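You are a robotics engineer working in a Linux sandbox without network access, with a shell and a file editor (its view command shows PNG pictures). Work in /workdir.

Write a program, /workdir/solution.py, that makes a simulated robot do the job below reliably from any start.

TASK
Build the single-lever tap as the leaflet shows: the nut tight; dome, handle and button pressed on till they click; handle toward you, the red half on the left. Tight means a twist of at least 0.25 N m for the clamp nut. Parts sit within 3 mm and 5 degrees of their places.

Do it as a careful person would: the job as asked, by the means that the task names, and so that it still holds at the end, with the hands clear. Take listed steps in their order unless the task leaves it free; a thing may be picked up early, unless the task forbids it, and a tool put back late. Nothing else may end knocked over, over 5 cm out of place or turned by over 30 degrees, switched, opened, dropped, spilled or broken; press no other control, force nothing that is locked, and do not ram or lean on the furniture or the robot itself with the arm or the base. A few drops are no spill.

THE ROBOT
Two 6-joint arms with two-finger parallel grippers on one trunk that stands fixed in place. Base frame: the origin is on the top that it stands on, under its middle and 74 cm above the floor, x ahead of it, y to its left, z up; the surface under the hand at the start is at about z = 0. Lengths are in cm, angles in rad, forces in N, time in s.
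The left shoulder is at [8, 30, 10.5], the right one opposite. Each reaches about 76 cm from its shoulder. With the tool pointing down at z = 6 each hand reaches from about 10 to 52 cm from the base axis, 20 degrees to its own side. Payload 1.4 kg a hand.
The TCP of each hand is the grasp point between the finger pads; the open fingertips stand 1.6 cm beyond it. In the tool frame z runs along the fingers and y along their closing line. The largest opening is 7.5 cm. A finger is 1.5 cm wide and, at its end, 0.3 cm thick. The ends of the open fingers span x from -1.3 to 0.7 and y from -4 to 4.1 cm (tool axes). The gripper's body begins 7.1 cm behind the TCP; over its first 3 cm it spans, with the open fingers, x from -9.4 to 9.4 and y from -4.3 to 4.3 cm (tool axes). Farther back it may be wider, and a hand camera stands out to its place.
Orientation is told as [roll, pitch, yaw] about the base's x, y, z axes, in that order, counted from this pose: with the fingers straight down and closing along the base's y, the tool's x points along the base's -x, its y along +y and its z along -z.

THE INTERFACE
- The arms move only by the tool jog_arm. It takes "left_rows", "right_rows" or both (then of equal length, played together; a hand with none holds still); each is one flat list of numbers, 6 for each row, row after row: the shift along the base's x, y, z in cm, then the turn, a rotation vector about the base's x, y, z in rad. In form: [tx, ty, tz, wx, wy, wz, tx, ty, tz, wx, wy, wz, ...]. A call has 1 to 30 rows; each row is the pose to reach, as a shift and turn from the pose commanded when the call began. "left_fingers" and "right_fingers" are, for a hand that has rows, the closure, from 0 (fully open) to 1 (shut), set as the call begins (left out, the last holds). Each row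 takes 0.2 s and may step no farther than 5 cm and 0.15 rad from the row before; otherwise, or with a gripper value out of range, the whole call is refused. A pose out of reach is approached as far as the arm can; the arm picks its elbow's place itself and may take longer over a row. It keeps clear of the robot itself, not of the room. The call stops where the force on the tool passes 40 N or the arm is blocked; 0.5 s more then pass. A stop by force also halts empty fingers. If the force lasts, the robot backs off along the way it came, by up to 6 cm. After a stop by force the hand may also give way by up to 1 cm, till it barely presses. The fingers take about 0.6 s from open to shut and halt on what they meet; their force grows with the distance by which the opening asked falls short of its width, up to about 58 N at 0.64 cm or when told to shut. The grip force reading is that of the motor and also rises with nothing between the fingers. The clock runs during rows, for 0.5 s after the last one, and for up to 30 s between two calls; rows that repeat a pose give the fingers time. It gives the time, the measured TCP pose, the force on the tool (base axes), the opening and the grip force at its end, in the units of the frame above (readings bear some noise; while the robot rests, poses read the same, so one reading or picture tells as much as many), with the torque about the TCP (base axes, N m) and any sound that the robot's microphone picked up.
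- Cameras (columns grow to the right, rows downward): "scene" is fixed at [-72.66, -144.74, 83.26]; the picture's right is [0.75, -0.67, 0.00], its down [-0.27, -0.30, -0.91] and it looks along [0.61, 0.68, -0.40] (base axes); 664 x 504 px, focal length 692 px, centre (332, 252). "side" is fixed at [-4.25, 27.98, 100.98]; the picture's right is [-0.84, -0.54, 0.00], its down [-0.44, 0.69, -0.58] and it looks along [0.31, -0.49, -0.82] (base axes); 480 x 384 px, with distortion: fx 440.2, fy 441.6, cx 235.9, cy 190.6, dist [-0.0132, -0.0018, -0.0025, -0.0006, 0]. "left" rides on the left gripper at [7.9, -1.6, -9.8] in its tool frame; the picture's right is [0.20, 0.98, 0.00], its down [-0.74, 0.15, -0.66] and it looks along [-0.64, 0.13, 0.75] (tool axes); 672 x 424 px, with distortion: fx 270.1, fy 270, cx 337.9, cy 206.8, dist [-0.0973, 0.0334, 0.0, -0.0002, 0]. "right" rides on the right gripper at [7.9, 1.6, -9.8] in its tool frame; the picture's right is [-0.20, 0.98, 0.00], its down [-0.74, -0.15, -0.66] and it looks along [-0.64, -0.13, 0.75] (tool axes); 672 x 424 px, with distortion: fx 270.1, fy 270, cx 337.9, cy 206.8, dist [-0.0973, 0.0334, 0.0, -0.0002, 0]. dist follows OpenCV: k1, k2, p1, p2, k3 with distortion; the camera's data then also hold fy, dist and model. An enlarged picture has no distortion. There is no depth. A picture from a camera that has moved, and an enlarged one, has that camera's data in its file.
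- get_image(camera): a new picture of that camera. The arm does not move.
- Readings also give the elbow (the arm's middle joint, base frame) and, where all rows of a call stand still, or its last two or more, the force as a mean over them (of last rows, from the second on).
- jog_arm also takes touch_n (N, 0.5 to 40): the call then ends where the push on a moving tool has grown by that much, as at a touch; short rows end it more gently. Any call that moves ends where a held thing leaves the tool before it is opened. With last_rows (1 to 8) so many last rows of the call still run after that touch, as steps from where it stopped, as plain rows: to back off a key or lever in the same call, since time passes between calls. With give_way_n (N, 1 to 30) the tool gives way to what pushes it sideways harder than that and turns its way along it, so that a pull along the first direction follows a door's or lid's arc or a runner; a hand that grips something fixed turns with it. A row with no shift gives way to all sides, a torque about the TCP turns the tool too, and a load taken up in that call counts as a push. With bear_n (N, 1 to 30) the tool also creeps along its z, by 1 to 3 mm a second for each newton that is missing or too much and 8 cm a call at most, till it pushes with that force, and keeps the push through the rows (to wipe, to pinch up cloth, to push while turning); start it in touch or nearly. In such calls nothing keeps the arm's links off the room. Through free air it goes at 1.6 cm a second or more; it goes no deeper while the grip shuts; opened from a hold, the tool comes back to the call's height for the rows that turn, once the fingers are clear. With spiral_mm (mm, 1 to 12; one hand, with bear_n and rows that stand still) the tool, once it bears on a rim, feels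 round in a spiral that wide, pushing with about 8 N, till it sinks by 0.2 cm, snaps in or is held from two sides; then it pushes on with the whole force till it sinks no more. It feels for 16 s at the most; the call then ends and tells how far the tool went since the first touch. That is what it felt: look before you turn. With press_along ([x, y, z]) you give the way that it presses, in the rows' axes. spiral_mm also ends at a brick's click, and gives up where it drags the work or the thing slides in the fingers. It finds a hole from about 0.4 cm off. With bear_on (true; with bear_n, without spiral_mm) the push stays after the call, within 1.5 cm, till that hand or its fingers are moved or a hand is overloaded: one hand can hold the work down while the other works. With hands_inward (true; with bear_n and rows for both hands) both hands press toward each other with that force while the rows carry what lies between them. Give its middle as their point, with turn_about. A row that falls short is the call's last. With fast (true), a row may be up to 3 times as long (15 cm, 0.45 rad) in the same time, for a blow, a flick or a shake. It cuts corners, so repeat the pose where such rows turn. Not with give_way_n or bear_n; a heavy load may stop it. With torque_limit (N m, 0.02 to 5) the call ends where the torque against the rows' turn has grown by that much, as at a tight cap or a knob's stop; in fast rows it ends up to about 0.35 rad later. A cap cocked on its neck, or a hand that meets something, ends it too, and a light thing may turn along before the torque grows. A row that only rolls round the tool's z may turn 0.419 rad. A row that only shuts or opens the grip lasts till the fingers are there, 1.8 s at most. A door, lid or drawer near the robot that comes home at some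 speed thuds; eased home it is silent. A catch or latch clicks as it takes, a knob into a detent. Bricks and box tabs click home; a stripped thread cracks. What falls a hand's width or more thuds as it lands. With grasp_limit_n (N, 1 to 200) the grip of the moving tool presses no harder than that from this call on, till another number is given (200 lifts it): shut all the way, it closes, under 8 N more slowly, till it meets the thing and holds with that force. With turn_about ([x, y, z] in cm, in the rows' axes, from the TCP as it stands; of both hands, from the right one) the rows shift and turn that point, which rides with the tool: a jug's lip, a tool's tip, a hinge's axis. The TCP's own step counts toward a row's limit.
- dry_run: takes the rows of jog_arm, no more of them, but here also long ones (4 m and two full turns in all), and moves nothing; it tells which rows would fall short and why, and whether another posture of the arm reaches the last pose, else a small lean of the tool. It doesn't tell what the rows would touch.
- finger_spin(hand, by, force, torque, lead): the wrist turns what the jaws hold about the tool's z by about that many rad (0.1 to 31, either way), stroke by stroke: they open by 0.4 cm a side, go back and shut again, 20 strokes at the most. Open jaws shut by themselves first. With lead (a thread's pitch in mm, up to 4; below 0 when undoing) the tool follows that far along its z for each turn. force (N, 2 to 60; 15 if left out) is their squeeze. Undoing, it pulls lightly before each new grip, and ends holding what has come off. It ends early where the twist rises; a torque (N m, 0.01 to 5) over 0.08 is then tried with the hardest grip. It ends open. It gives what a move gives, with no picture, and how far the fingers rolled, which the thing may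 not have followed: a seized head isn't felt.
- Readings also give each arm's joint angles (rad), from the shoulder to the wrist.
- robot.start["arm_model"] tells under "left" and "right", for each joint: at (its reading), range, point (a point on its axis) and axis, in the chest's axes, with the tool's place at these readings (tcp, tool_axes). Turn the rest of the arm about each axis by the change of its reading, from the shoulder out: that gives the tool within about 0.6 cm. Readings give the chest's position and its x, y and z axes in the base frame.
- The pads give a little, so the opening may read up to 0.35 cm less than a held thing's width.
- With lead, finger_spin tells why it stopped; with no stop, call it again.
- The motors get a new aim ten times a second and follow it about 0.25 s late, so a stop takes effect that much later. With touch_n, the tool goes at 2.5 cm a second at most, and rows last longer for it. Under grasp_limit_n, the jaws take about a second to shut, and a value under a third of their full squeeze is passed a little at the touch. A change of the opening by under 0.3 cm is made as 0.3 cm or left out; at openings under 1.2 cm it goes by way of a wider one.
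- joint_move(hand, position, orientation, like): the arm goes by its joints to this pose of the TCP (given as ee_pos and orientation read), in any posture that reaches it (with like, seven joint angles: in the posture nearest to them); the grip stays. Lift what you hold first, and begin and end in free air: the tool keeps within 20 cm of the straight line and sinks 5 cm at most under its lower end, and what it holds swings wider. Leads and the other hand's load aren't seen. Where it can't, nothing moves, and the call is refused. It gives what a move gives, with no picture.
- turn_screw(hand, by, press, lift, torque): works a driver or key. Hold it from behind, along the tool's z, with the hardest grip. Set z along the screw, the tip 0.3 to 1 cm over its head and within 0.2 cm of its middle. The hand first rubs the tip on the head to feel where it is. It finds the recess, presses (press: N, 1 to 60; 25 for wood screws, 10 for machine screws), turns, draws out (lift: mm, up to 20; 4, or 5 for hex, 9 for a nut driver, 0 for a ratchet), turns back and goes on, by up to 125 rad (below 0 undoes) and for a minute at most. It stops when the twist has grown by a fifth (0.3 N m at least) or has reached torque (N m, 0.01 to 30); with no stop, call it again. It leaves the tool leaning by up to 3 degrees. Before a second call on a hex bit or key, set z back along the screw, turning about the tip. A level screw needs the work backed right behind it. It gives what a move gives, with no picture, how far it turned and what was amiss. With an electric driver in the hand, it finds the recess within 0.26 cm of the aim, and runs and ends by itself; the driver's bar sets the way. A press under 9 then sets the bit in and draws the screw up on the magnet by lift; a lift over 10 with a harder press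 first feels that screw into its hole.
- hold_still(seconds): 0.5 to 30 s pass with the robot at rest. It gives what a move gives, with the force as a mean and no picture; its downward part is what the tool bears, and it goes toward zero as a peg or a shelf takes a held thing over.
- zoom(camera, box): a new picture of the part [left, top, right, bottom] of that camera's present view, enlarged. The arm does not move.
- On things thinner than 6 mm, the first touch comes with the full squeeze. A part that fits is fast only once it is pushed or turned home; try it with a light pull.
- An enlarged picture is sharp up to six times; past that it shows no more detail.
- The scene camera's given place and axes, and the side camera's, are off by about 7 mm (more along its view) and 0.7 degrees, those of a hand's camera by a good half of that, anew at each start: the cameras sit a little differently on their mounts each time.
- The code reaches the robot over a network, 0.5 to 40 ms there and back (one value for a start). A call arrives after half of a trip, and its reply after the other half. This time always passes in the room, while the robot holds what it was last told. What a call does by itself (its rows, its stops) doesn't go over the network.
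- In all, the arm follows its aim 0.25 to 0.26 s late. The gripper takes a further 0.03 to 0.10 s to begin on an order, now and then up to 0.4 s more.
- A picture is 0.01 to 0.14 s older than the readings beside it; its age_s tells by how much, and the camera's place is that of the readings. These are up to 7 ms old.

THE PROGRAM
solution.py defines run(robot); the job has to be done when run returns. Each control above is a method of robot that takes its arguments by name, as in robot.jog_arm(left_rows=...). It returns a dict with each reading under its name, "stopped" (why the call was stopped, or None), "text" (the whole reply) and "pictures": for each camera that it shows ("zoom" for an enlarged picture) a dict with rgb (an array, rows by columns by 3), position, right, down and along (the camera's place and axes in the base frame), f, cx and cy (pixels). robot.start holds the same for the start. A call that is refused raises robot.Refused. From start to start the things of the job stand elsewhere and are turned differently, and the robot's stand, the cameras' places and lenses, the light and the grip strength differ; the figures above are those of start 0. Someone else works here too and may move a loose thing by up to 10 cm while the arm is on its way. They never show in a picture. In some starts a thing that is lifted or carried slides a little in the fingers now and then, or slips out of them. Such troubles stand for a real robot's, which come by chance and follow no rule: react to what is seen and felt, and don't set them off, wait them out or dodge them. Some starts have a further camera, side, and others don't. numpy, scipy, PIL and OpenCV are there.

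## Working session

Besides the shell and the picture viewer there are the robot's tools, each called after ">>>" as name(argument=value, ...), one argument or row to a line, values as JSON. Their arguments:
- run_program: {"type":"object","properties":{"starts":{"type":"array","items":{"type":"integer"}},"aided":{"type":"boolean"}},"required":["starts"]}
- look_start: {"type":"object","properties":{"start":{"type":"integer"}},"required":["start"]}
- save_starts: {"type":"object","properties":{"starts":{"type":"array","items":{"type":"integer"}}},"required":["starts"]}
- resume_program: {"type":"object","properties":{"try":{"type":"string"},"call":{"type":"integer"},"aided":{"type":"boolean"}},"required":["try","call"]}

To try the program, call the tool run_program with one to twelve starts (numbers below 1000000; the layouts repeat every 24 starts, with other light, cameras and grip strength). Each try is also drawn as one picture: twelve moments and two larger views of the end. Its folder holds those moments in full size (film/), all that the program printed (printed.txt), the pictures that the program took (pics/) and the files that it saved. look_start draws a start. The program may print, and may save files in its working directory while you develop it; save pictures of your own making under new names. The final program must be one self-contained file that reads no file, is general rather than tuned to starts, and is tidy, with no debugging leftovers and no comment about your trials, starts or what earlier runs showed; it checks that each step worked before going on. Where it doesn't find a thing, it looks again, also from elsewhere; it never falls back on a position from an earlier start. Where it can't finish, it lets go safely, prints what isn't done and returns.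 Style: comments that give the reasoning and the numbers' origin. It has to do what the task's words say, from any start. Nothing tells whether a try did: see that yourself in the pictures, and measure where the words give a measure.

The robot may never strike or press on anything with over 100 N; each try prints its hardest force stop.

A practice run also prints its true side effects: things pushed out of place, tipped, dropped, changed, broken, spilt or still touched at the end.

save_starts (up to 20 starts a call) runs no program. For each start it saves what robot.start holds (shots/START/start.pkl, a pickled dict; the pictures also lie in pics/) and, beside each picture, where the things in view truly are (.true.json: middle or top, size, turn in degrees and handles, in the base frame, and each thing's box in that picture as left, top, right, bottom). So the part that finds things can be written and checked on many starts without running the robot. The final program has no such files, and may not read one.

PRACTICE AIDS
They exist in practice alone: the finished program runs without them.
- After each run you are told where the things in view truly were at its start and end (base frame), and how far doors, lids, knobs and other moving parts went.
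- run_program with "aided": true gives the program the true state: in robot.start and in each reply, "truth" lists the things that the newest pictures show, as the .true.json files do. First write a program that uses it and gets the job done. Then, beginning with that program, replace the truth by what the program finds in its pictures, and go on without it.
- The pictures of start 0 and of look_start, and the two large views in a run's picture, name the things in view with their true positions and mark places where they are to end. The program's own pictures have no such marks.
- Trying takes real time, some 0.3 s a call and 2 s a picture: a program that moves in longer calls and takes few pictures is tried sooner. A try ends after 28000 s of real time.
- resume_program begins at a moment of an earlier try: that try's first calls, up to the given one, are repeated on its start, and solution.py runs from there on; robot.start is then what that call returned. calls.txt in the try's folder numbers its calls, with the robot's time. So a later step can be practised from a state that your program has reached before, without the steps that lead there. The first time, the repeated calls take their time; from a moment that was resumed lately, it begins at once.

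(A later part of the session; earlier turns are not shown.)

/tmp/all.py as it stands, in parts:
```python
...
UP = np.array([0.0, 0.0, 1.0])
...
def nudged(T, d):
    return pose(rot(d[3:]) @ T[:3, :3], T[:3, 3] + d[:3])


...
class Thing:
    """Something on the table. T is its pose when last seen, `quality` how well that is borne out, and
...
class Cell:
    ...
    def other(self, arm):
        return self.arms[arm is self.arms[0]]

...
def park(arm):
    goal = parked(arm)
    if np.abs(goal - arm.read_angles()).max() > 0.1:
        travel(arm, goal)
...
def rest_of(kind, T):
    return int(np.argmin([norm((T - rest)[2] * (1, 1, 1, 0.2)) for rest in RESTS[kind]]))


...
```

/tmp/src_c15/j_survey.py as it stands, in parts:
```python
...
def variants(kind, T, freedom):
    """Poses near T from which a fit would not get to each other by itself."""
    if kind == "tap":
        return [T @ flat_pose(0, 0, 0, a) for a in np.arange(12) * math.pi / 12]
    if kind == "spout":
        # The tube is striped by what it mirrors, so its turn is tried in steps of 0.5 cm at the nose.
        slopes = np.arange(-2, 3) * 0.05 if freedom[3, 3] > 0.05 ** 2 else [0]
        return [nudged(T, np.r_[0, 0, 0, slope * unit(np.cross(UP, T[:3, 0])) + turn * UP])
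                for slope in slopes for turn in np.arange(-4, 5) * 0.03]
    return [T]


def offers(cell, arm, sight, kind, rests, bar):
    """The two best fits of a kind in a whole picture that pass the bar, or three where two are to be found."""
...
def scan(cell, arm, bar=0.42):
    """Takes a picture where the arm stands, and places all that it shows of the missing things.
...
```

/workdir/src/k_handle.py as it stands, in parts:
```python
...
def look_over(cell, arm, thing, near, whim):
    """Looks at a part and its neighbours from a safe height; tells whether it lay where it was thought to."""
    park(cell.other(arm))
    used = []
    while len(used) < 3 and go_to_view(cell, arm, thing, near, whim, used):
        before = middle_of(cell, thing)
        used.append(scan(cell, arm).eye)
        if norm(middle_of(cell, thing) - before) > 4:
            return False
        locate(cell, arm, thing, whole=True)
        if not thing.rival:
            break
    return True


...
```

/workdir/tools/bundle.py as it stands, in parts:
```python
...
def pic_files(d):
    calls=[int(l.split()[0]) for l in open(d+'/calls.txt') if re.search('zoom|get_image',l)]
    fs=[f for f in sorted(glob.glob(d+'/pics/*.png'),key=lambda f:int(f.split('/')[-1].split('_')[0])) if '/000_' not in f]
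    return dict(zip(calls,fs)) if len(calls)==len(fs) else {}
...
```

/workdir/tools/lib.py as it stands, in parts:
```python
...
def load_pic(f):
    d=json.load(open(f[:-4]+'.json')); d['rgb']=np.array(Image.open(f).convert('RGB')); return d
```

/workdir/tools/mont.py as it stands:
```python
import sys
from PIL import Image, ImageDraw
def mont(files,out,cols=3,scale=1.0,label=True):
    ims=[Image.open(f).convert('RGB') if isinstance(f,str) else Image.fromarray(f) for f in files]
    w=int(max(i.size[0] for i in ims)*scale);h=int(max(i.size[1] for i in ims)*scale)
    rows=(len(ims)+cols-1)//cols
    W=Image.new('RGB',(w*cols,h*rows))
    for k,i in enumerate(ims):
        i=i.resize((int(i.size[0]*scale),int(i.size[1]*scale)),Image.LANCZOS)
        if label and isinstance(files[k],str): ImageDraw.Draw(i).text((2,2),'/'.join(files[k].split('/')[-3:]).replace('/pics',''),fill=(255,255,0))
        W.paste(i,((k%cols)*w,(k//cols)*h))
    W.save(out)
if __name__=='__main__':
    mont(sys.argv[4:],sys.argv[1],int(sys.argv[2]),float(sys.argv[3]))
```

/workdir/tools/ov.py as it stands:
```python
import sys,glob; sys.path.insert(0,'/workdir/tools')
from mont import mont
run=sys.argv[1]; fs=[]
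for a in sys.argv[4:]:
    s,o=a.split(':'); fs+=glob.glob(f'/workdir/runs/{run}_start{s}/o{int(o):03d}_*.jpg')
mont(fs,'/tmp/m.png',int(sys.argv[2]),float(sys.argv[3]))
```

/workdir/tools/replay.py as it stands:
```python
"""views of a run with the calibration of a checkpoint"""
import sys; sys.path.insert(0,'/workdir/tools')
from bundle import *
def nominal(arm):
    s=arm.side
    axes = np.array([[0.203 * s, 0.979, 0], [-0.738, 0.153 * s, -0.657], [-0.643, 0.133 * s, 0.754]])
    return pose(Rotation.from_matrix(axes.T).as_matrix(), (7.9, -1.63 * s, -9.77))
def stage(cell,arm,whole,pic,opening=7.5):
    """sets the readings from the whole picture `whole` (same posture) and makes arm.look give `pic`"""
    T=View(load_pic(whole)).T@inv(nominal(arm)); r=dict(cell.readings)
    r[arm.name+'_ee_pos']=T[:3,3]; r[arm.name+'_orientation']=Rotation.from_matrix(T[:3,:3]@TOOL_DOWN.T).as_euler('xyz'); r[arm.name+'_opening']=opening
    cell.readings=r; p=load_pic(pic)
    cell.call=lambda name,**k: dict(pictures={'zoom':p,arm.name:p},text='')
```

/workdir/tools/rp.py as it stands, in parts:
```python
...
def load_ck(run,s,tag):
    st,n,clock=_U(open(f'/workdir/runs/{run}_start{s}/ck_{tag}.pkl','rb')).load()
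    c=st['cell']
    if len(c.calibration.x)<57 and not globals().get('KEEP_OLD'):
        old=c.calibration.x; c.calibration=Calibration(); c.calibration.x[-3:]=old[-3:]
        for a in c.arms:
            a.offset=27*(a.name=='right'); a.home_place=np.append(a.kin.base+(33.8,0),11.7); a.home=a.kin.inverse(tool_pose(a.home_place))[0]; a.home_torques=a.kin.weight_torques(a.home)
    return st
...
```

```bash
cd /workdir; f(){ n=$(grep -n "SETBACK" runs/041_start$1/out.txt | sed -n "$2p" | cut -d: -f1); sed -n "$((n-$3)),$((n+$4))p" runs/041_start$1/out.txt | cut -c1-190; echo -----; }; f 1023 1 12 14; f 1029 2 10 45
```

```text
[33 26s] located base ring off 0.03 [29.82 -2.02  0.  ]
[33 26s]    TRUE base ring [29.9, -1.9, 0.6] yaw 94.0 tilt 0 [0.0, 1.1]
[33 26s] plan base ring right cost 1.1 final lean 0.36 open 7.5 at [29.82 -2.02] target [ 0.   -0.    1.8   2.62]
[33 26s] GRIP base ring right cost 1.1 final lean 0.36 open 7.5 at [29.82 -2.02] target [ 0.   -0.    1.8   2.62]
[35 32s]   steady [ 0.04 -0.02 -0.04  0.05  0.03 -0.01]
[36 32s]    fit base ring score 0.74 n 780 surprise 0 [ 0.03 -0.12 -0.    0.14 -0.05  0.41] LOCATE o28
[36 32s] located base ring off 0.13 [29.85 -2.15 -0.  ]
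[36 32s]    TRUE base ring [29.9, -1.9, 0.6] yaw 94.0 tilt 0 [0.0, 1.1]
[37 36s]   steady [-0.14 -0.06  0.02 -0.3   0.1  -0.03]
[38 38s]   steady [ 0.08  0.16  0.01  0.48 -0.17  0.03]
[39 40s]   steady [-0.01 -0.13 -0.01 -0.15 -0.03 -0.05]
[40 44s]   steady [ 0.02 -0.05 -0.04 -0.14  0.07 -0.12]
[43 49s] SETBACK the fingers didn't shut on the base ring
[43 49s] plan base ring left cost 1.6 final lean 0.60 open 7.5 at [29.85 -2.15] target [-0.    0.    1.8   3.14]
[45 60s] view base ring left [25.93  1.02 14.79] lean 0.34
[46 60s]    offers base ring ['0.78/0.80 off 6']
[47 60s]    fit base ring score 0.87 n 753 surprise 0 [ 0.01 -0.   -0.01 -0.13  0.06 -0.01] col 0.81 share 1.00 EX q 0.87 range 29 off 6.0 yaw -4 o29
[47 60s] SCAN left [0.99 0.13 1.57 1.07 1.64 0.35] missing [] o30
[47 60s] plan base ring left cost 1.7 final lean 0.72 open 7.5 at [35.23  0.8 ] target [-0.    0.    1.8  -2.88]
[48 65s] view base ring left [32.97  6.53 12.63] lean 0.10
[49 65s] SCAN left [ 0.76  0.35  1.37  1.29  1.49 -0.56] missing [] o31
[50 65s]    fit base ring score 0.85 n 769 surprise 0 [ 0.01 -0.02 -0.01 -0.14  0.04 -0.36] LOCATE o32
[50 65s] located base ring off 0.02 [35.35  0.87  0.  ]
[50 65s]    TRUE base ring [35.4, 0.8, 0.6] yaw 97.0 tilt 0 [0.0, 1.1]
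[50 65s] plan base ring left cost 1.7 final lean 0.60 open 7.5 at [35.35  0.87] target [ 0.    0.    1.8  -2.88]
[50 65s] GRIP base ring left cost 1.7 final lean 0.60 open 7.5 at [35.35  0.87] target [ 0.    0.    1.8  -2.88]
[52 71s]   steady [-0.12  0.07 -0.09  0.22  0.19 -0.06]
-----
[437 821s] located handle off 0.28 [52.47 24.   -0.  ]
[437 821s]    TRUE tap handle [52.3, 27.2, 1.7] yaw -179.0 tilt 0 [0.0, 3.4]
[438 824s]   steady [ 0.01  0.07 -0.08  0.14  0.09  0.02]
[439 827s]   steady [-0.02  0.02 -0.03 -0.24 -0.03  0.06]
[440 829s] gripped True 4.4 49.9 [ 0.08  0.83  1.07  1.18  1.21 -1.18] [-0.   -0.   -0.04 -0.03  0.24  0.06]
[441 833s]   steady [-0.11  0.08 -0.39 -0.02  0.73  0.26]
[442 833s]    fit handle score 0.90 n 149 surprise 1 [-0.02  0.08  0.02 -0.56 -0.2  -0.  ]  o165
[442 833s]    TRUE tap handle [52.1, 27.3, 6.3] yaw -179.0 tilt 1 [4.5, 8.0]
[442 833s] APPROACH handle
[443 835s]   TEXT jog_arm stopped in row 5 (left hand): the held thing left the tool; the commanded pose is now the measured one
[443 835s] SETBACK stopped in row 5 (left hand): the held thing left the tool; the commanded pose is now the measured one
[444 836s] SURVEY ['handle']
[446 840s]    offers handle ['0.65/0.77 off 2', '0.66/0.70 off 2']
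[447 840s]    fit handle score 0.74 n 216 surprise 0 [-0.17 -0.16 -0.01 -0.05  0.03  0.89] col 0.81 share 1.00 EX q 0.74 range 45 off 2.4 yaw -44 o166
[448 840s]    fit handle score 0.77 n 217 surprise 0 [ 0.   -0.06  0.02 -0.01 -0.07 -0.  ] col 0.70 share 1.00 EX q 0.72 range 47 off 1.8 yaw -9 o167
[448 840s] SCAN left [-0.3  -0.29  1.89  1.48  1.57 -0.  ] missing [] o168
[448 840s] plan handle left cost 25.2 VIA lean 2.36 open 6.3 at [50.56 22.52] target 
[448 840s] plan handle left cost 25.3 VIA lean 2.36 open 6.3 at [50.56 22.52] target 
[449 859s] view handle left [43.69 24.88 11.85] lean 0.34
[450 859s] SCAN left [0.12 0.33 1.48 1.06 1.56 0.04] missing [] o169
[451 859s]    fit handle score 0.51 n 191 surprise 1 [ 0.29 -0.35 -0.03 -0.02  0.09  6.86] LOCATE o170
[451 859s] located handle off 0.48 [50.85 22.19  2.61]
[451 859s]    TRUE tap handle [51.9, 25.4, 1.7] yaw 177.0 tilt 0 [0.0, 3.4]
[451 859s] plan handle left cost 26.0 VIA lean 2.55 open 6.3 at [50.85 22.19] target 
[451 859s] GRIP handle left cost 26.0 VIA lean 2.55 open 6.3 at [50.85 22.19] target 
[453 867s]   steady [-0.06  0.14 -0.12  0.05  0.12  0.09]
[454 867s]    fit handle score 0.47 n 151 surprise 0 [ 0.24  0.09 -0.01  0.01  0.02 -3.66] LOCATE o171
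[454 867s] located handle off 2.40 [53.08 22.34  2.61]
[454 867s]    TRUE tap handle [51.9, 25.4, 1.7] yaw 177.0 tilt 0 [0.0, 3.4]
[454 867s] gripped False 6.29 0.0 [0.2  0.36 1.69 0.53 1.68 0.06] 
[454 867s] plan handle left cost 26.2 VIA lean 2.55 open 6.3 at [53.08 22.34] target 
[455 871s] view handle left [46.46 24.47 11.97] lean 0.35
[456 871s] SCAN left [0.13 0.43 1.34 1.08 1.57 0.04] missing [] o172
[457 871s]    fit handle score 0.38 n 163 surprise 0 [-0.23 -0.08 -0.01 -0.    0.02 -1.82] LOCATE o173
[458 871s]    offers handle ['0.75/0.88 off 2', '0.64/0.88 off 2']
[459 871s]    fit handle score 0.55 n 192 surprise 0 [-0.1  -0.02  0.02  0.01 -0.04 -0.46] col 0.87 share 1.00 EX q 0.55 range 24 off 1.8 yaw -5 o174
[460 871s]    fit handle score 0.59 n 196 surprise 0 [-0.03  0.01 -0.02 -0.03  0.05  0.04] col 0.88 share 1.00 EX q 0.59 range 22 off 2.3 yaw -28 o175
[460 871s] SCAN left [0.13 0.43 1.34 1.08 1.57 0.04] missing ['handle'] o176
[460 871s] SETBACK the handle isn't where it was
[460 871s] SURVEY ['handle']
[462 878s]    offers handle ['0.68/0.76 off 2', '0.68/0.70 off 2']
[463 878s]    fit handle score 0.81 n 214 surprise 0 [ 0.19 -0.12 -0.   -0.06  0.02  1.76] col 0.77 share 0.99 EX q 0.79 range 45 off 2.2 yaw -44 o177
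[464 878s]    fit handle score 0.77 n 215 surprise 0 [ 0.29  0.02  0.03 -0.   -0.1  -0.32] col 0.68 share 1.00 EX q 0.71 range 47 off 1.7 yaw -9 o178
[464 878s] SCAN left [-0.3  -0.29  1.88  1.48  1.57  0.01] missing [] o179
[464 878s] plan handle left cost 27.5 VIA lean 2.75 open 6.3 at [50.83 22.52] target 
[464 878s] plan handle left cost 27.3 VIA lean 2.75 open 6.3 at [50.83 22.52] target 
[465 898s] view handle left [47.59 18.04 12.05] lean 0.34
[466 898s] SCAN left [0.29 0.65 0.97 1.42 1.86 1.08] missing [] o180
[467 898s]    fit handle score 0.31 n 178 surprise 2 [ 0.39 -0.95 -0.01 -0.01 -0.03 -1.94] LOCATE o181
[468 898s]    offers handle ['0.81/0.91 off 2', '0.65/0.85 off 3']
[469 898s]    fit handle score 0.85 n 194 surprise 0 [-0.04 -0.07  0.01  0.01 -0.02 -0.27] col 0.89 share 1.00 EX q 0.85 range 25 off 1.9 yaw -4 o182
[470 898s]    fit handle score 0.48 n 177 surprise 0 [-0.   -0.04 -0.    0.02 -0.01 -0.5 ] col 0.83 share 1.00 EX q 0.48 range 22 off 2.8 yaw -16 o183
[470 898s] SCAN left [0.29 0.65 0.97 1.42 1.86 1.08] missing [] o184
[470 898s] SETBACK the handle isn't where it was
[470 898s] plan handle left cost 4.4 final lean 0.48 open 6.3 at [51.85 22.3 ] target [ 0.  -0.  12.7  0. ]
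[470 898s] plan handle left cost 5.2 final lean 0.48 open 6.3 at [51.85 22.3 ] target [ 0.  -0.  12.7  0. ]
-----
```

```bash
cd /workdir; python tools/ov.py 041 3 0.9 1029:166 1029:167 1029:170 1029:174 1029:175 1029:182; sed -n 1,75p src/g_cell.py
```

```text
# ------------------------------------------------------------- the workplace
CLAMPED = spread(0.005, 0.0005)


class Thing:
    """Something on the table. T is its pose when last seen, `quality` how well that is borne out, and
    `blur` by how many cm it may be off; `rival` is set where another turn would look the same.
    It has `tumbled` if it fell or was let go tipped. `refuted` lists where a close look didn't find it,
    and `failures` the plans to take it that came to nothing.
    """
    # Right fits in enlarged pictures score about 0.7 to 0.95, wrong ones up to 0.6.
    FOUND, SURE = 0.5, 0.68

    def __init__(self, kind):
        self.kind, self.T, self.quality, self.blur = kind, None, 0.0, math.inf
        self.rival, self.tumbled, self.refuted, self.failures = False, False, [], []

    @property
    def found(self):
        return self.quality >= self.FOUND

    @property
    def sure(self):
        return self.quality >= self.SURE


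class Cell:
    """The robot and what it knows of its surroundings."""

    def __init__(self, robot):
        self.robot, self.readings = robot, robot.start
        self.calibration = Calibration()
        self.arms = [Arm(self, name) for name in ("left", "right")]
        self.things = [Thing(kind) for kind in [*SOLIDS, "glide ring"] if kind != "tap"]
        self.leaflet = next(thing for thing in self.things if thing.kind == "leaflet")
        # Till the work begins, things lie as they were laid out; later they may have fallen over.
        self.tap_found, self.disturbed = False, False
        self.walls, self.clicks, self.chance = [], 0, np.random.default_rng(0)
        self.steps = [Step(*row) for row in STEPS]
        self.stack = {}  # the parts that are on the tap, with their poses in its axes

    def call(self, name, **arguments):
        try:
            reply = getattr(self.robot, name)(**arguments)
        except self.robot.Refused as refusal:
            raise Setback(f"{name} was refused: {refusal}") from None
        if "left_ee_pos" in reply:
            self.readings = reply
        heard = [line for line in reply["text"].splitlines() if line.startswith("heard")]
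        self.clicks += any("snap" in line or "click" in line for line in heard)
        return reply

    @property
    def tap(self):
        return self.calibration.tap_pose()

    def other(self, arm):
        return self.arms[arm is self.arms[0]]

    def step_for(self, kind):
        return next(step for step in self.steps if step.kind == kind)

    def pose_of(self, thing):
        return self.tap @ self.stack[thing] if thing in self.stack else thing.T

    def loose(self, but=None):
        taken = [but, *(arm.held for arm in self.arms), *self.stack]
        return [thing for thing in self.things if thing.T is not None and thing not in taken]

    def standing(self, but=None):
        """(kind, pose) of all that stands on the table."""
        fitted = [(thing.kind, self.tap @ T) for thing, T in self.stack.items() if thing is not but]
        return [("tap", self.tap)] * self.tap_found + fitted + [(thing.kind, thing.T) for thing in self.loose(but)]

    def space(self, arm=None, but=None, other_at=None):
```

View /tmp/m.png

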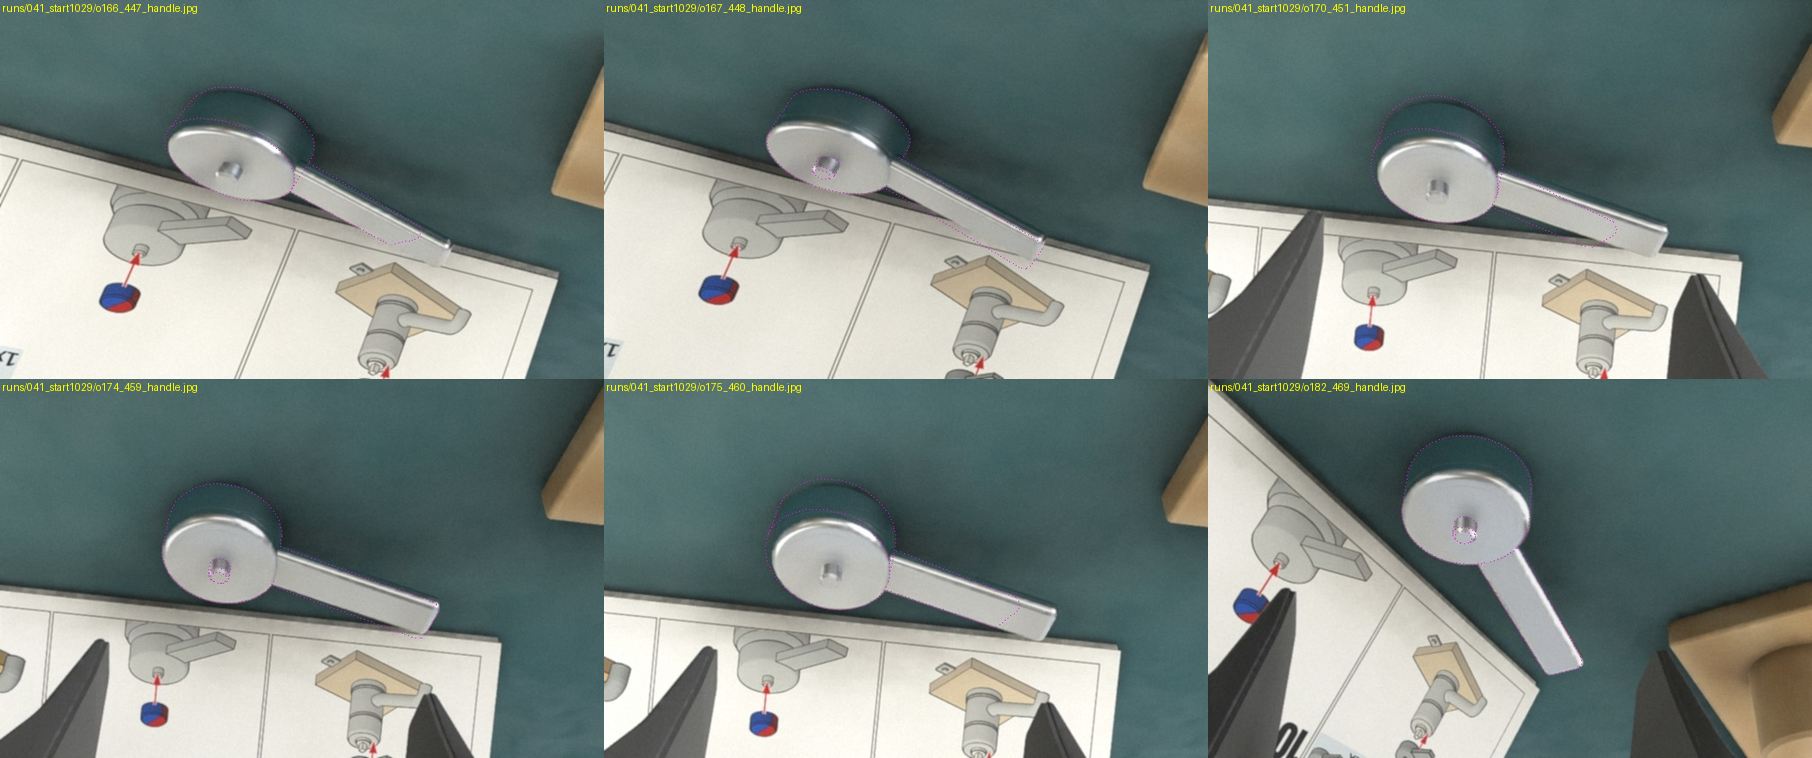

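```bash
cd /workdir; cat > /tmp/h.py <<'E'
import sys; sys.path.insert(0,'/workdir/tools')
from replay import *
import re
_r=rated
def rated(sight,kind,fit,share=.75):
    f=_r(sight,kind,fit,share)
    if hasattr(fit,'view') and kind=='handle': print('    rest',rest_of(kind,f.T),'score %.2f n %d col %.2f q %.2f sup %.0f'%(f.score,f.count,f.colour,f.quality,f.support),f.T[:2,3])
    return f
import replay,lib
for m in (lib,): m.rated=rated
def trial(run,s,ck,armi,w,z,op):
    d=f'runs/{run}_start{s}'; pf=pic_files(d)
    cell=load_ck(run,s,ck)['cell']
    for a in cell.arms: a.__dict__.setdefault('gains',np.ones(3,np.float32))
    arm=cell.arms[armi]; th=[t for t in cell.things if t.kind=='handle'][0]; th.quality=0; th.tumbled=True
    stage(cell,arm,pf[w],pf[w],op)
    Z=load_pic(pf[z]); W=load_pic(pf[w])
    cell.call=lambda name,**k: dict(pictures={'zoom':Z,arm.name:W},text='')
    print(run,s,w); scan(cell,arm); print('  ->',round(th.quality,2),rest_of('handle',th.T) if th.T is not None else None)
for a in [('041',1029,'p9',0,446,448,0),('041',1029,'p9',0,450,451,7.5),('041',1029,'p9',0,458,459,7.5),('041',1029,'p9',0,462,464,0),('041',1029,'p9',0,468,469,7.5),
          ('038',67,'p9',0,410,411,0),('038',67,'p9',1,414,415,0),('038',67,'p9',1,418,419,0),('038',67,'p9',0,423,424,7.5),('038',67,'p9',1,446,448,0)]: trial(*a)
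E
python /tmp/h.py > /tmp/h0.txt; python - <<'E'
import sys; sys.path.insert(0,'tools'); from ed import *
sub('src/j_survey.py',"""                for slope in slopes for turn in np.arange(-4, 5) * 0.03]
""","""                for slope in slopes for turn in np.arange(-4, 5) * 0.03]
    if kind == "handle":
        # The lever's upper and lower edges lie 0.7 cm apart, and one can pass for the other.
        return [nudged(T, np.r_[0, 0, 0, turn * UP]) for turn in np.arange(-4, 5) * 0.04]
""")
E
python /tmp/h.py > /tmp/h1.txt; paste /tmp/h0.txt /tmp/h1.txt | expand -t 75
```

```text
041 1029 446                                                               041 1029 446
    rest 3 score 0.69 n 214 col 0.77 q 0.68 sup 74 [50.644 22.495]             rest 3 score 0.77 n 216 col 0.78 q 0.76 sup 90 [50.654 22.489]
    rest 0 score 0.76 n 216 col 0.68 q 0.70 sup 94 [51.858 22.369]             rest 0 score 0.77 n 214 col 0.68 q 0.71 sup 94 [51.854 22.371]
  -> 0.7 0                                                                   -> 0.76 3
041 1029 450                                                               041 1029 450
    rest 0 score 0.65 n 197 col 0.88 q 0.65 sup 64 [51.93  22.338]             rest 0 score 0.85 n 197 col 0.88 q 0.85 sup 103 [51.934 22.333]
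    rest 3 score 0.61 n 194 col 0.86 q 0.60 sup 54 [51.1   22.264]             rest 3 score 0.61 n 194 col 0.87 q 0.60 sup 52 [51.062 22.252]
  -> 0.65 0                                                                  -> 0.85 0
041 1029 458                                                               041 1029 458
    rest 0 score 0.56 n 191 col 0.87 q 0.56 sup 47 [51.904 22.507]             rest 0 score 0.82 n 192 col 0.92 q 0.82 sup 94 [51.918 22.502]
    rest 3 score 0.59 n 192 col 0.88 q 0.59 sup 49 [51.096 22.402]             rest 3 score 0.59 n 192 col 0.87 q 0.59 sup 49 [51.096 22.403]
  -> 0.59 3                                                                  -> 0.82 0
041 1029 462                                                               041 1029 462
    rest 3 score 0.81 n 215 col 0.77 q 0.79 sup 96 [50.853 22.504]             rest 3 score 0.81 n 216 col 0.77 q 0.79 sup 97 [50.854 22.503]
    rest 0 score 0.78 n 214 col 0.68 q 0.72 sup 97 [52.075 22.395]             rest 0 score 0.87 n 216 col 0.70 q 0.81 sup 116 [52.091 22.387]
  -> 0.79 3                                                                  -> 0.81 0
041 1029 468                                                               041 1029 468
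    rest 0 score 0.86 n 194 col 0.89 q 0.86 sup 101 [51.993 22.445]            rest 0 score 0.86 n 194 col 0.89 q 0.86 sup 101 [51.992 22.446]
    rest 3 score 0.51 n 179 col 0.85 q 0.50 sup 32 [51.46  21.629]             rest 3 score 0.51 n 179 col 0.85 q 0.50 sup 32 [51.46  21.629]
  -> 0.86 0                                                                  -> 0.86 0
038 67 410                                                                 038 67 410
  -> 0 0                                                                     -> 0 0
038 67 414                                                                 038 67 414
    rest 4 score 0.54 n 119 col 0.82 q 0.54 sup 23 [44.459 12.396]             rest 4 score 0.46 n 118 col 0.82 q 0.46 sup 16 [44.388 11.471]
    rest 4 score 0.51 n 116 col 0.81 q 0.51 sup 20 [44.426 12.349]             rest 4 score 0.52 n 118 col 0.82 q 0.52 sup 22 [44.423 12.363]
  -> 0.54 4                                                                  -> 0.52 4
038 67 418                                                                 038 67 418
    rest 3 score 0.69 n 109 col 0.76 q 0.68 sup 35 [43.875 12.079]             rest 3 score 0.69 n 109 col 0.76 q 0.68 sup 35 [43.875 12.079]
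    rest 4 score 0.45 n 134 col 0.00 q -0.02 sup 17 [46.519 14.541]            rest 4 score 0.43 n 119 col 0.09 q -0.11 sup 13 [48.294 18.907]
  -> 0.68 3                                                                  -> 0.68 3
038 67 423                                                                 038 67 423
    rest 0 score 0.73 n 169 col 0.96 q 0.73 sup 68 [44.762 13.29 ]             rest 0 score 0.73 n 169 col 0.96 q 0.73 sup 68 [44.762 13.29 ]
    rest 4 score 0.49 n 178 col 0.84 q 0.49 sup 31 [44.558 13.156]             rest 4 score 0.49 n 178 col 0.84 q 0.49 sup 31 [44.558 13.156]
  -> 0.73 0                                                                  -> 0.73 0
038 67 446                                                                 038 67 446
    rest 3 score 0.77 n 117 col 0.77 q 0.75 sup 45 [43.867 12.164]             rest 3 score 0.77 n 117 col 0.77 q 0.75 sup 45 [43.867 12.164]
    rest 4 score 0.40 n 113 col 0.88 q 0.40 sup 9 [44.014 12.888]              rest 4 score 0.39 n 118 col 0.84 q 0.39 sup 9 [44.506 13.228]
  -> 0.75 3                                                                  -> 0.75 3
```

```bash
cd /workdir; python - <<'E'
import sys; sys.path.insert(0,'tools'); from ed import *
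sub('src/k_handle.py',"""    park(cell.other(arm))
    used = []
""","""    park(cell.other(arm))
    if thing.kind == "handle" and thing not in cell.stack and (thing.tumbled or rest_of(thing.kind, thing.T) > 0):
        # From afar it looks much the same either way up, so the near look searches for it anew.
        thing.quality = Thing.FOUND
    used = []
""")
E
grep -n "SCAN\|SURVEY\|SETBACK\|=====\|offers base\|fit base" runs/041_start1015/out.txt | head -70 | cut -c1-190
```

```text
5:[5 6s] SCAN left [ 0.22 -0.45  1.8   1.45  1.57  0.01] missing ['base ring', 'glide ring', 'spout', 'cartridge', 'nut', 'dome', 'handle', 'button', 'peg board', 'ribbed board', 'leaflet', 
8:[7 6s]    offers base ring ['0.65/0.70 off 79']
9:[8 6s]    fit base ring score 0.53 n 523 surprise 0 [-0.48 -0.35  0.05 -0.03 -0.12 -0.49] col 0.76 share 1.00 EX q 0.51 range 71 off 79.0 yaw -111 o5
20:[14 6s] SCAN right [ 0.01 -0.45  1.79  1.45  1.57  0.  ] missing ['base ring', 'glide ring', 'spout', 'cartridge', 'dome', 'handle', 'peg board', 'ribbed board', 'glide ring'] o12
21:[14 6s] SURVEY ['base ring', 'glide ring']
26:[18 15s]    offers base ring ['0.57/0.73 off 80']
27:[19 15s]    fit base ring score 0.47 n 638 surprise 1 [-0.26 -0.61  0.12 -0.06 -0.3  -1.57] col 0.76 share 1.00 EX q 0.45 range 72 off 80.5 yaw -112 o15
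33:[22 15s] SCAN right [ 0.3  -0.29  1.89  1.48  1.57  0.  ] missing ['base ring', 'spout', 'cartridge', 'dome', 'peg board', 'ribbed board', 'glide ring'] o19
44:[30 20s] SCAN left [ 0.6  -0.29  1.88  1.49  1.57  0.  ] missing ['base ring', 'cartridge', 'dome'] o26
45:[32 26s]    offers base ring ['0.55/0.67 off 80']
46:[33 26s]    fit base ring score 0.53 n 616 surprise 0 [ 0.36 -0.26 -0.   -0.12  0.17 -1.42] col 0.66 share 1.00 EX q 0.48 range 68 off 80.0 yaw -113 o27
52:[36 26s] SCAN right [-0.59 -0.29  1.89  1.49  1.57  0.01] missing ['base ring'] o31
53:[38 30s] SCAN right [-0.3  -0.43  1.79  1.47  1.57  0.  ] missing ['base ring'] o32
54:[40 34s] SCAN left [ 1.2  -0.29  1.9   1.49  1.57  0.  ] missing ['base ring'] o33
55:[42 37s] SCAN right [-1.2  -0.29  1.89  1.49  1.56  0.  ] missing ['base ring'] o34
56:[44 40s] SCAN left [ 1.5  -0.29  1.89  1.49  1.57  0.  ] missing ['base ring'] o35
57:[46 43s] SCAN right [-0.91 -0.43  1.79  1.47  1.57 -0.  ] missing ['base ring'] o36
58:[49 50s] SCAN right [ 2.4  -0.29  1.89  1.49  1.58 -0.  ] missing ['base ring'] o37
59:[51 53s]    offers base ring ['0.24/0.76 off 47']
60:[52 53s]    fit base ring score 0.15 n 579 surprise 0 [-0.69  0.11 -0.04 -0.05  0.05 -1.08] col 0.86 share 1.00 EX q 0.15 range 46 off 46.0 yaw -67 o38
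61:[52 53s] SCAN left [ 1.21 -0.43  1.79  1.47  1.57  0.  ] missing ['base ring'] o39
62:[54 58s]    offers base ring ['0.32/0.68 off 34', '0.34/0.61 off 48']
63:[55 58s]    fit base ring score 0.22 n 458 surprise 1 [-0.2  -1.18 -0.02 -0.12 -0.06  1.03] col 0.61 share 1.00 EX q 0.19 range 42 off 33.8 yaw 8 o40
64:[56 58s]    fit base ring score 0.13 n 599 surprise 0 [ 0.03 -0.13 -0.   -0.02 -0.02  0.24] col 0.62 share 0.80 EX q 0.12 range 55 off 47.7 yaw -111 o41
65:[56 58s] SCAN right [ 1.5  -0.29  1.89  1.48  1.58  0.  ] missing ['base ring'] o42
66:[58 64s]    offers base ring ['0.29/0.75 off 55', '0.25/0.80 off 57']
67:[59 64s]    fit base ring score 0.27 n 297 surprise 7 [-3.65 -1.4  -0.02  0.05  0.03  1.45] col 0.51 share 0.44 EX q -0.03 range 48 off 52.0 yaw -167 o43
68:[60 64s]    fit base ring score 0.29 n 293 surprise 12 [-5.   -1.15 -0.04  0.01  0.06  4.37] col 0.50 share 0.39 EX q -0.05 range 48 off 52.0 yaw -123 o44
69:[60 64s] SCAN right [-0.6  -0.44  1.79  1.47  1.58  0.  ] missing ['base ring'] o45
72:[60 64s] ===== advance base ring
73:[60 64s] SURVEY ['base ring']
74:[62 68s]    offers base ring ['0.60/0.70 off 40', '0.57/0.67 off 38']
75:[63 68s]    fit base ring score 0.34 n 288 surprise 4 [2.17 2.12 0.04 0.07 0.01 1.77] col 0.55 share 0.59 EX q 0.21 range 46 off 43.1 yaw 165 o46
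76:[64 68s]    fit base ring score 0.36 n 264 surprise 6 [ 2.63  2.69  0.04  0.06 -0.01  3.04] col 0.57 share 0.57 EX q 0.20 range 45 off 41.5 yaw 148 o47
77:[64 68s] SCAN right [ 0.3  -0.29  1.89  1.49  1.57 -0.  ] missing ['base ring'] o48
78:[66 71s]    offers base ring ['0.52/0.83 off 40', '0.42/0.71 off 38']
79:[67 71s]    fit base ring score 0.00 n 0 surprise 0 [0. 0. 0. 0. 0. 0.] col 0.54 share 0.00 EX q 0.00 range 44 off 41.3 yaw 22 o49
80:[68 71s]    fit base ring score 0.11 n 373 surprise 0 [ 0.06 -0.12 -0.   -0.01 -0.01 -0.07] col 0.70 share 1.00 EX q 0.10 range 41 off 37.9 yaw 22 o50
81:[68 71s] SCAN right [ 0.6  -0.29  1.9   1.49  1.57 -0.  ] missing ['base ring'] o51
82:[70 76s] SCAN right [-0.29 -0.28  1.89  1.49  1.58  0.01] missing ['base ring'] o52
83:[72 78s]    offers base ring ['0.37/0.84 off 46']
84:[73 78s]    fit base ring score 0.11 n 566 surprise 2 [ 1.43 -1.27  0.06  0.01 -0.08  1.13] col 0.63 share 1.00 EX q 0.09 range 46 off 46.6 yaw 80 o53
85:[73 78s] SCAN left [ 1.2  -0.29  1.89  1.49  1.58  0.01] missing ['base ring'] o54
86:[75 81s] SCAN right [-0.59 -0.29  1.89  1.49  1.57  0.01] missing ['base ring'] o55
87:[77 85s] SCAN right [-1.2  -0.29  1.9   1.49  1.57  0.  ] missing ['base ring'] o56
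88:[79 87s]    offers base ring ['0.37/0.86 off 45', '0.26/0.71 off 42']
89:[80 87s]    fit base ring score 0.10 n 802 surprise 2 [ 1.85 -1.04  0.03  0.04 -0.05  1.62] col 0.65 share 1.00 EX q 0.08 range 47 off 46.6 yaw 112 o57
90:[81 87s]    fit base ring score 0.10 n 1156 surprise 3 [ 0.1  -2.52  0.01  0.02 -0.02 -1.91] col 0.43 share 1.00 EX q 0.03 range 47 off 41.1 yaw 119 o58
91:[81 87s] SCAN left [ 1.5  -0.29  1.9   1.49  1.57  0.  ] missing ['base ring'] o59
92:[83 91s]    offers base ring ['0.43/0.64 off 45']
93:[84 91s]    fit base ring score 0.23 n 907 surprise 0 [-0.16 -0.14 -0.05  0.    0.06  1.08] col 0.63 share 0.96 EX q 0.21 range 38 off 45.2 yaw -113 o60
94:[84 91s] SCAN right [-0.9  -0.44  1.79  1.46  1.58  0.  ] missing ['base ring'] o61
95:[87 99s]    offers base ring ['0.38/0.51 off 0']
96:[88 99s]    fit base ring score 0.70 n 802 surprise 0 [ 0.06  0.12 -0.09 -0.1  -0.03 -1.6 ] col 0.55 share 0.64 EX q 0.50 range 28 off 0.4 yaw -112 o62
97:[88 99s] SCAN right [ 2.4  -0.29  1.89  1.48  1.57 -0.  ] missing ['base ring'] o63
98:[90 102s]    offers base ring ['0.31/0.76 off 47', '0.29/0.62 off 38']
99:[91 102s]    fit base ring score 0.13 n 587 surprise 1 [-0.41 -1.01 -0.01 -0.    0.01  0.02] col 0.62 share 1.00 EX q 0.11 range 48 off 46.4 yaw -83 o64
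100:[92 102s]    fit base ring score 0.26 n 674 surprise 16 [ 3.54 -4.76  0.04  0.07 -0.07 -5.32] col 0.58 share 0.80 EX q 0.16 range 51 off 39.6 yaw 109 o65
101:[92 102s] SCAN left [ 1.2  -0.44  1.79  1.47  1.57 -0.  ] missing ['base ring'] o66
102:[94 107s]    offers base ring ['0.31/0.68 off 35', '0.33/0.61 off 48']
103:[95 107s]    fit base ring score 0.21 n 522 surprise 1 [ 0.05 -1.48 -0.01 -0.05 -0.02 -1.35] col 0.62 share 1.00 EX q 0.18 range 42 off 34.5 yaw 3 o67
104:[96 107s]    fit base ring score 0.14 n 594 surprise 0 [-0.14 -0.27 -0.03 -0.08  0.03 -0.8 ] col 0.64 share 0.79 EX q 0.13 range 55 off 47.6 yaw -112 o68
105:[96 107s] SCAN right [ 1.5  -0.29  1.89  1.49  1.58  0.  ] missing ['base ring'] o69
106:[98 113s]    offers base ring ['0.29/0.80 off 57', '0.30/0.63 off 60']
107:[99 113s]    fit base ring score 0.29 n 300 surprise 12 [-5.04 -1.17 -0.03  0.02  0.04  3.17] col 0.52 share 0.40 EX q -0.04 range 48 off 52.1 yaw -141 o70
108:[100 113s]    fit base ring score 0.24 n 572 surprise 9 [-4.42 -0.88 -0.03 -0.01  0.05 -0.01] col 0.40 share 0.58 EX q -0.04 range 54 off 56.2 yaw -111 o71
109:[100 113s] SCAN right [-0.6  -0.44  1.8   1.46  1.58  0.01] missing ['base ring'] o72
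110:[100 113s] SETBACK the base ring isn't to be found
111:[100 113s] SURVEY ['base ring']
112:[102 117s]    offers base ring ['0.57/0.69 off 40']
```

```bash
cd /workdir; sed -n 112,160p runs/041_start1015/out.txt | grep "SCAN\|SURVEY\|SETBACK\|=====\|offers base\|fit base\|plan\|view" | cut -c1-170 | head -50;  python tools/ov.py 041 3 0.9 1015:5 1015:37 1015:62 1015:63 1015:42 1015:34
```

```text
[102 117s]    offers base ring ['0.57/0.69 off 40']
[103 117s]    fit base ring score 0.33 n 315 surprise 3 [ 1.88  1.94  0.03  0.04 -0.01  1.61] col 0.55 share 0.65 EX q 0.22 range 46 off 42.8 yaw 153 o73
[103 117s] SCAN right [ 0.3  -0.29  1.88  1.49  1.57 -0.  ] missing ['base ring'] o74
[105 120s]    offers base ring ['0.64/0.65 off 36', '0.41/0.71 off 40']
[106 120s]    fit base ring score 0.34 n 331 surprise 3 [-0.98 -2.26 -0.01 -0.01  0.01 -2.02] col 0.58 share 0.88 EX q -0.01 range 38 off 34.5 yaw -90 o75
[107 120s]    fit base ring score 0.26 n 234 surprise 6 [  0.58  -0.13  -0.    -0.02  -0.02 -20.05] col 0.54 share 0.62 EX q -0.02 range 46 off 42.7 yaw 12 o76
[107 120s] SCAN right [ 0.6  -0.29  1.89  1.49  1.57 -0.  ] missing ['base ring'] o77
[109 125s] SCAN right [-0.29 -0.29  1.89  1.49  1.57  0.01] missing ['base ring'] o78
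[111 128s]    offers base ring ['0.35/0.84 off 46']
[112 128s]    fit base ring score 0.14 n 581 surprise 0 [-0.03  0.09 -0.01 -0.    0.01 -0.75] col 0.84 share 1.00 EX q 0.14 range 44 off 45.7 yaw -101 o79
[112 128s] SCAN left [ 1.2  -0.29  1.89  1.49  1.58  0.  ] missing ['base ring'] o80
[114 131s]    offers base ring ['0.40/0.64 off 44']
[115 131s]    fit base ring score 0.21 n 545 surprise 0 [ 0.    0.07 -0.01  0.    0.02 -2.01] col 0.64 share 0.88 EX q 0.19 range 35 off 44.1 yaw -120 o81
[115 131s] SCAN right [-0.89 -0.29  1.9   1.49  1.58  0.01] missing ['base ring'] o82
[117 134s]    offers base ring ['0.27/0.71 off 39']
[118 134s]    fit base ring score 0.20 n 990 surprise 3 [-0.21 -2.57 -0.    0.01 -0.01  4.06] col 0.62 share 0.96 EX q 0.16 range 46 off 37.3 yaw 127 o83
[118 134s] SCAN left [ 1.5  -0.28  1.89  1.49  1.57  0.  ] missing ['base ring'] o84
[120 137s] SCAN right [-1.19 -0.29  1.9   1.49  1.57  0.  ] missing ['base ring'] o85
[122 140s]    offers base ring ['0.32/0.71 off 63', '0.25/0.80 off 57']
[123 140s]    fit base ring score 0.24 n 1005 surprise 1 [ 1.14  0.27 -0.    0.02 -0.01 -1.29] col 0.55 share 0.99 EX q 0.19 range 59 off 64.3 yaw 137 o86
[124 140s]    fit base ring score 0.30 n 305 surprise 18 [-6.24 -1.48 -0.04  0.02  0.06  4.16] col 0.50 share 0.41 EX q -0.07 range 48 off 51.7 yaw -131 o87
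[124 140s] SCAN right [-0.6  -0.44  1.79  1.47  1.57  0.  ] missing ['base ring'] o88
[126 148s]    offers base ring ['0.42/0.56 off 0']
[127 148s]    fit base ring score 0.70 n 824 surprise 1 [ 0.04  0.04 -0.09 -0.1   0.01 -1.84] col 0.58 share 0.66 EX q 0.52 range 28 off 0.4 yaw -113 o89
[127 148s] SCAN right [ 2.4  -0.29  1.89  1.48  1.57 -0.  ] missing ['base ring'] o90
[127 148s] plan base ring right cost 5.4 VIA lean 0.24 open 2.8 at [  2.52 -15.37] target 
[128 156s] view base ring right [ -7.93 -17.58  16.46] lean 0.11
[128 156s] plan base ring right cost 5.4 VIA lean 0.24 open 2.8 at [  2.52 -15.37] target 
[132 170s]    fit base ring score 0.69 n 804 surprise 3 [ 0.07 -0.11 -0.15 -0.21 -0.72  0.39] LOCATE o91
[137 181s]    fit base ring score 0.84 n 466 surprise 3 [ 0.15 -0.01 -0.03  0.27 -0.62  0.49]  o92
[139 189s]    fit base ring score 0.79 n 461 surprise 2 [ 0.1   0.06 -0.1   0.99 -0.54  0.33]  o93
```

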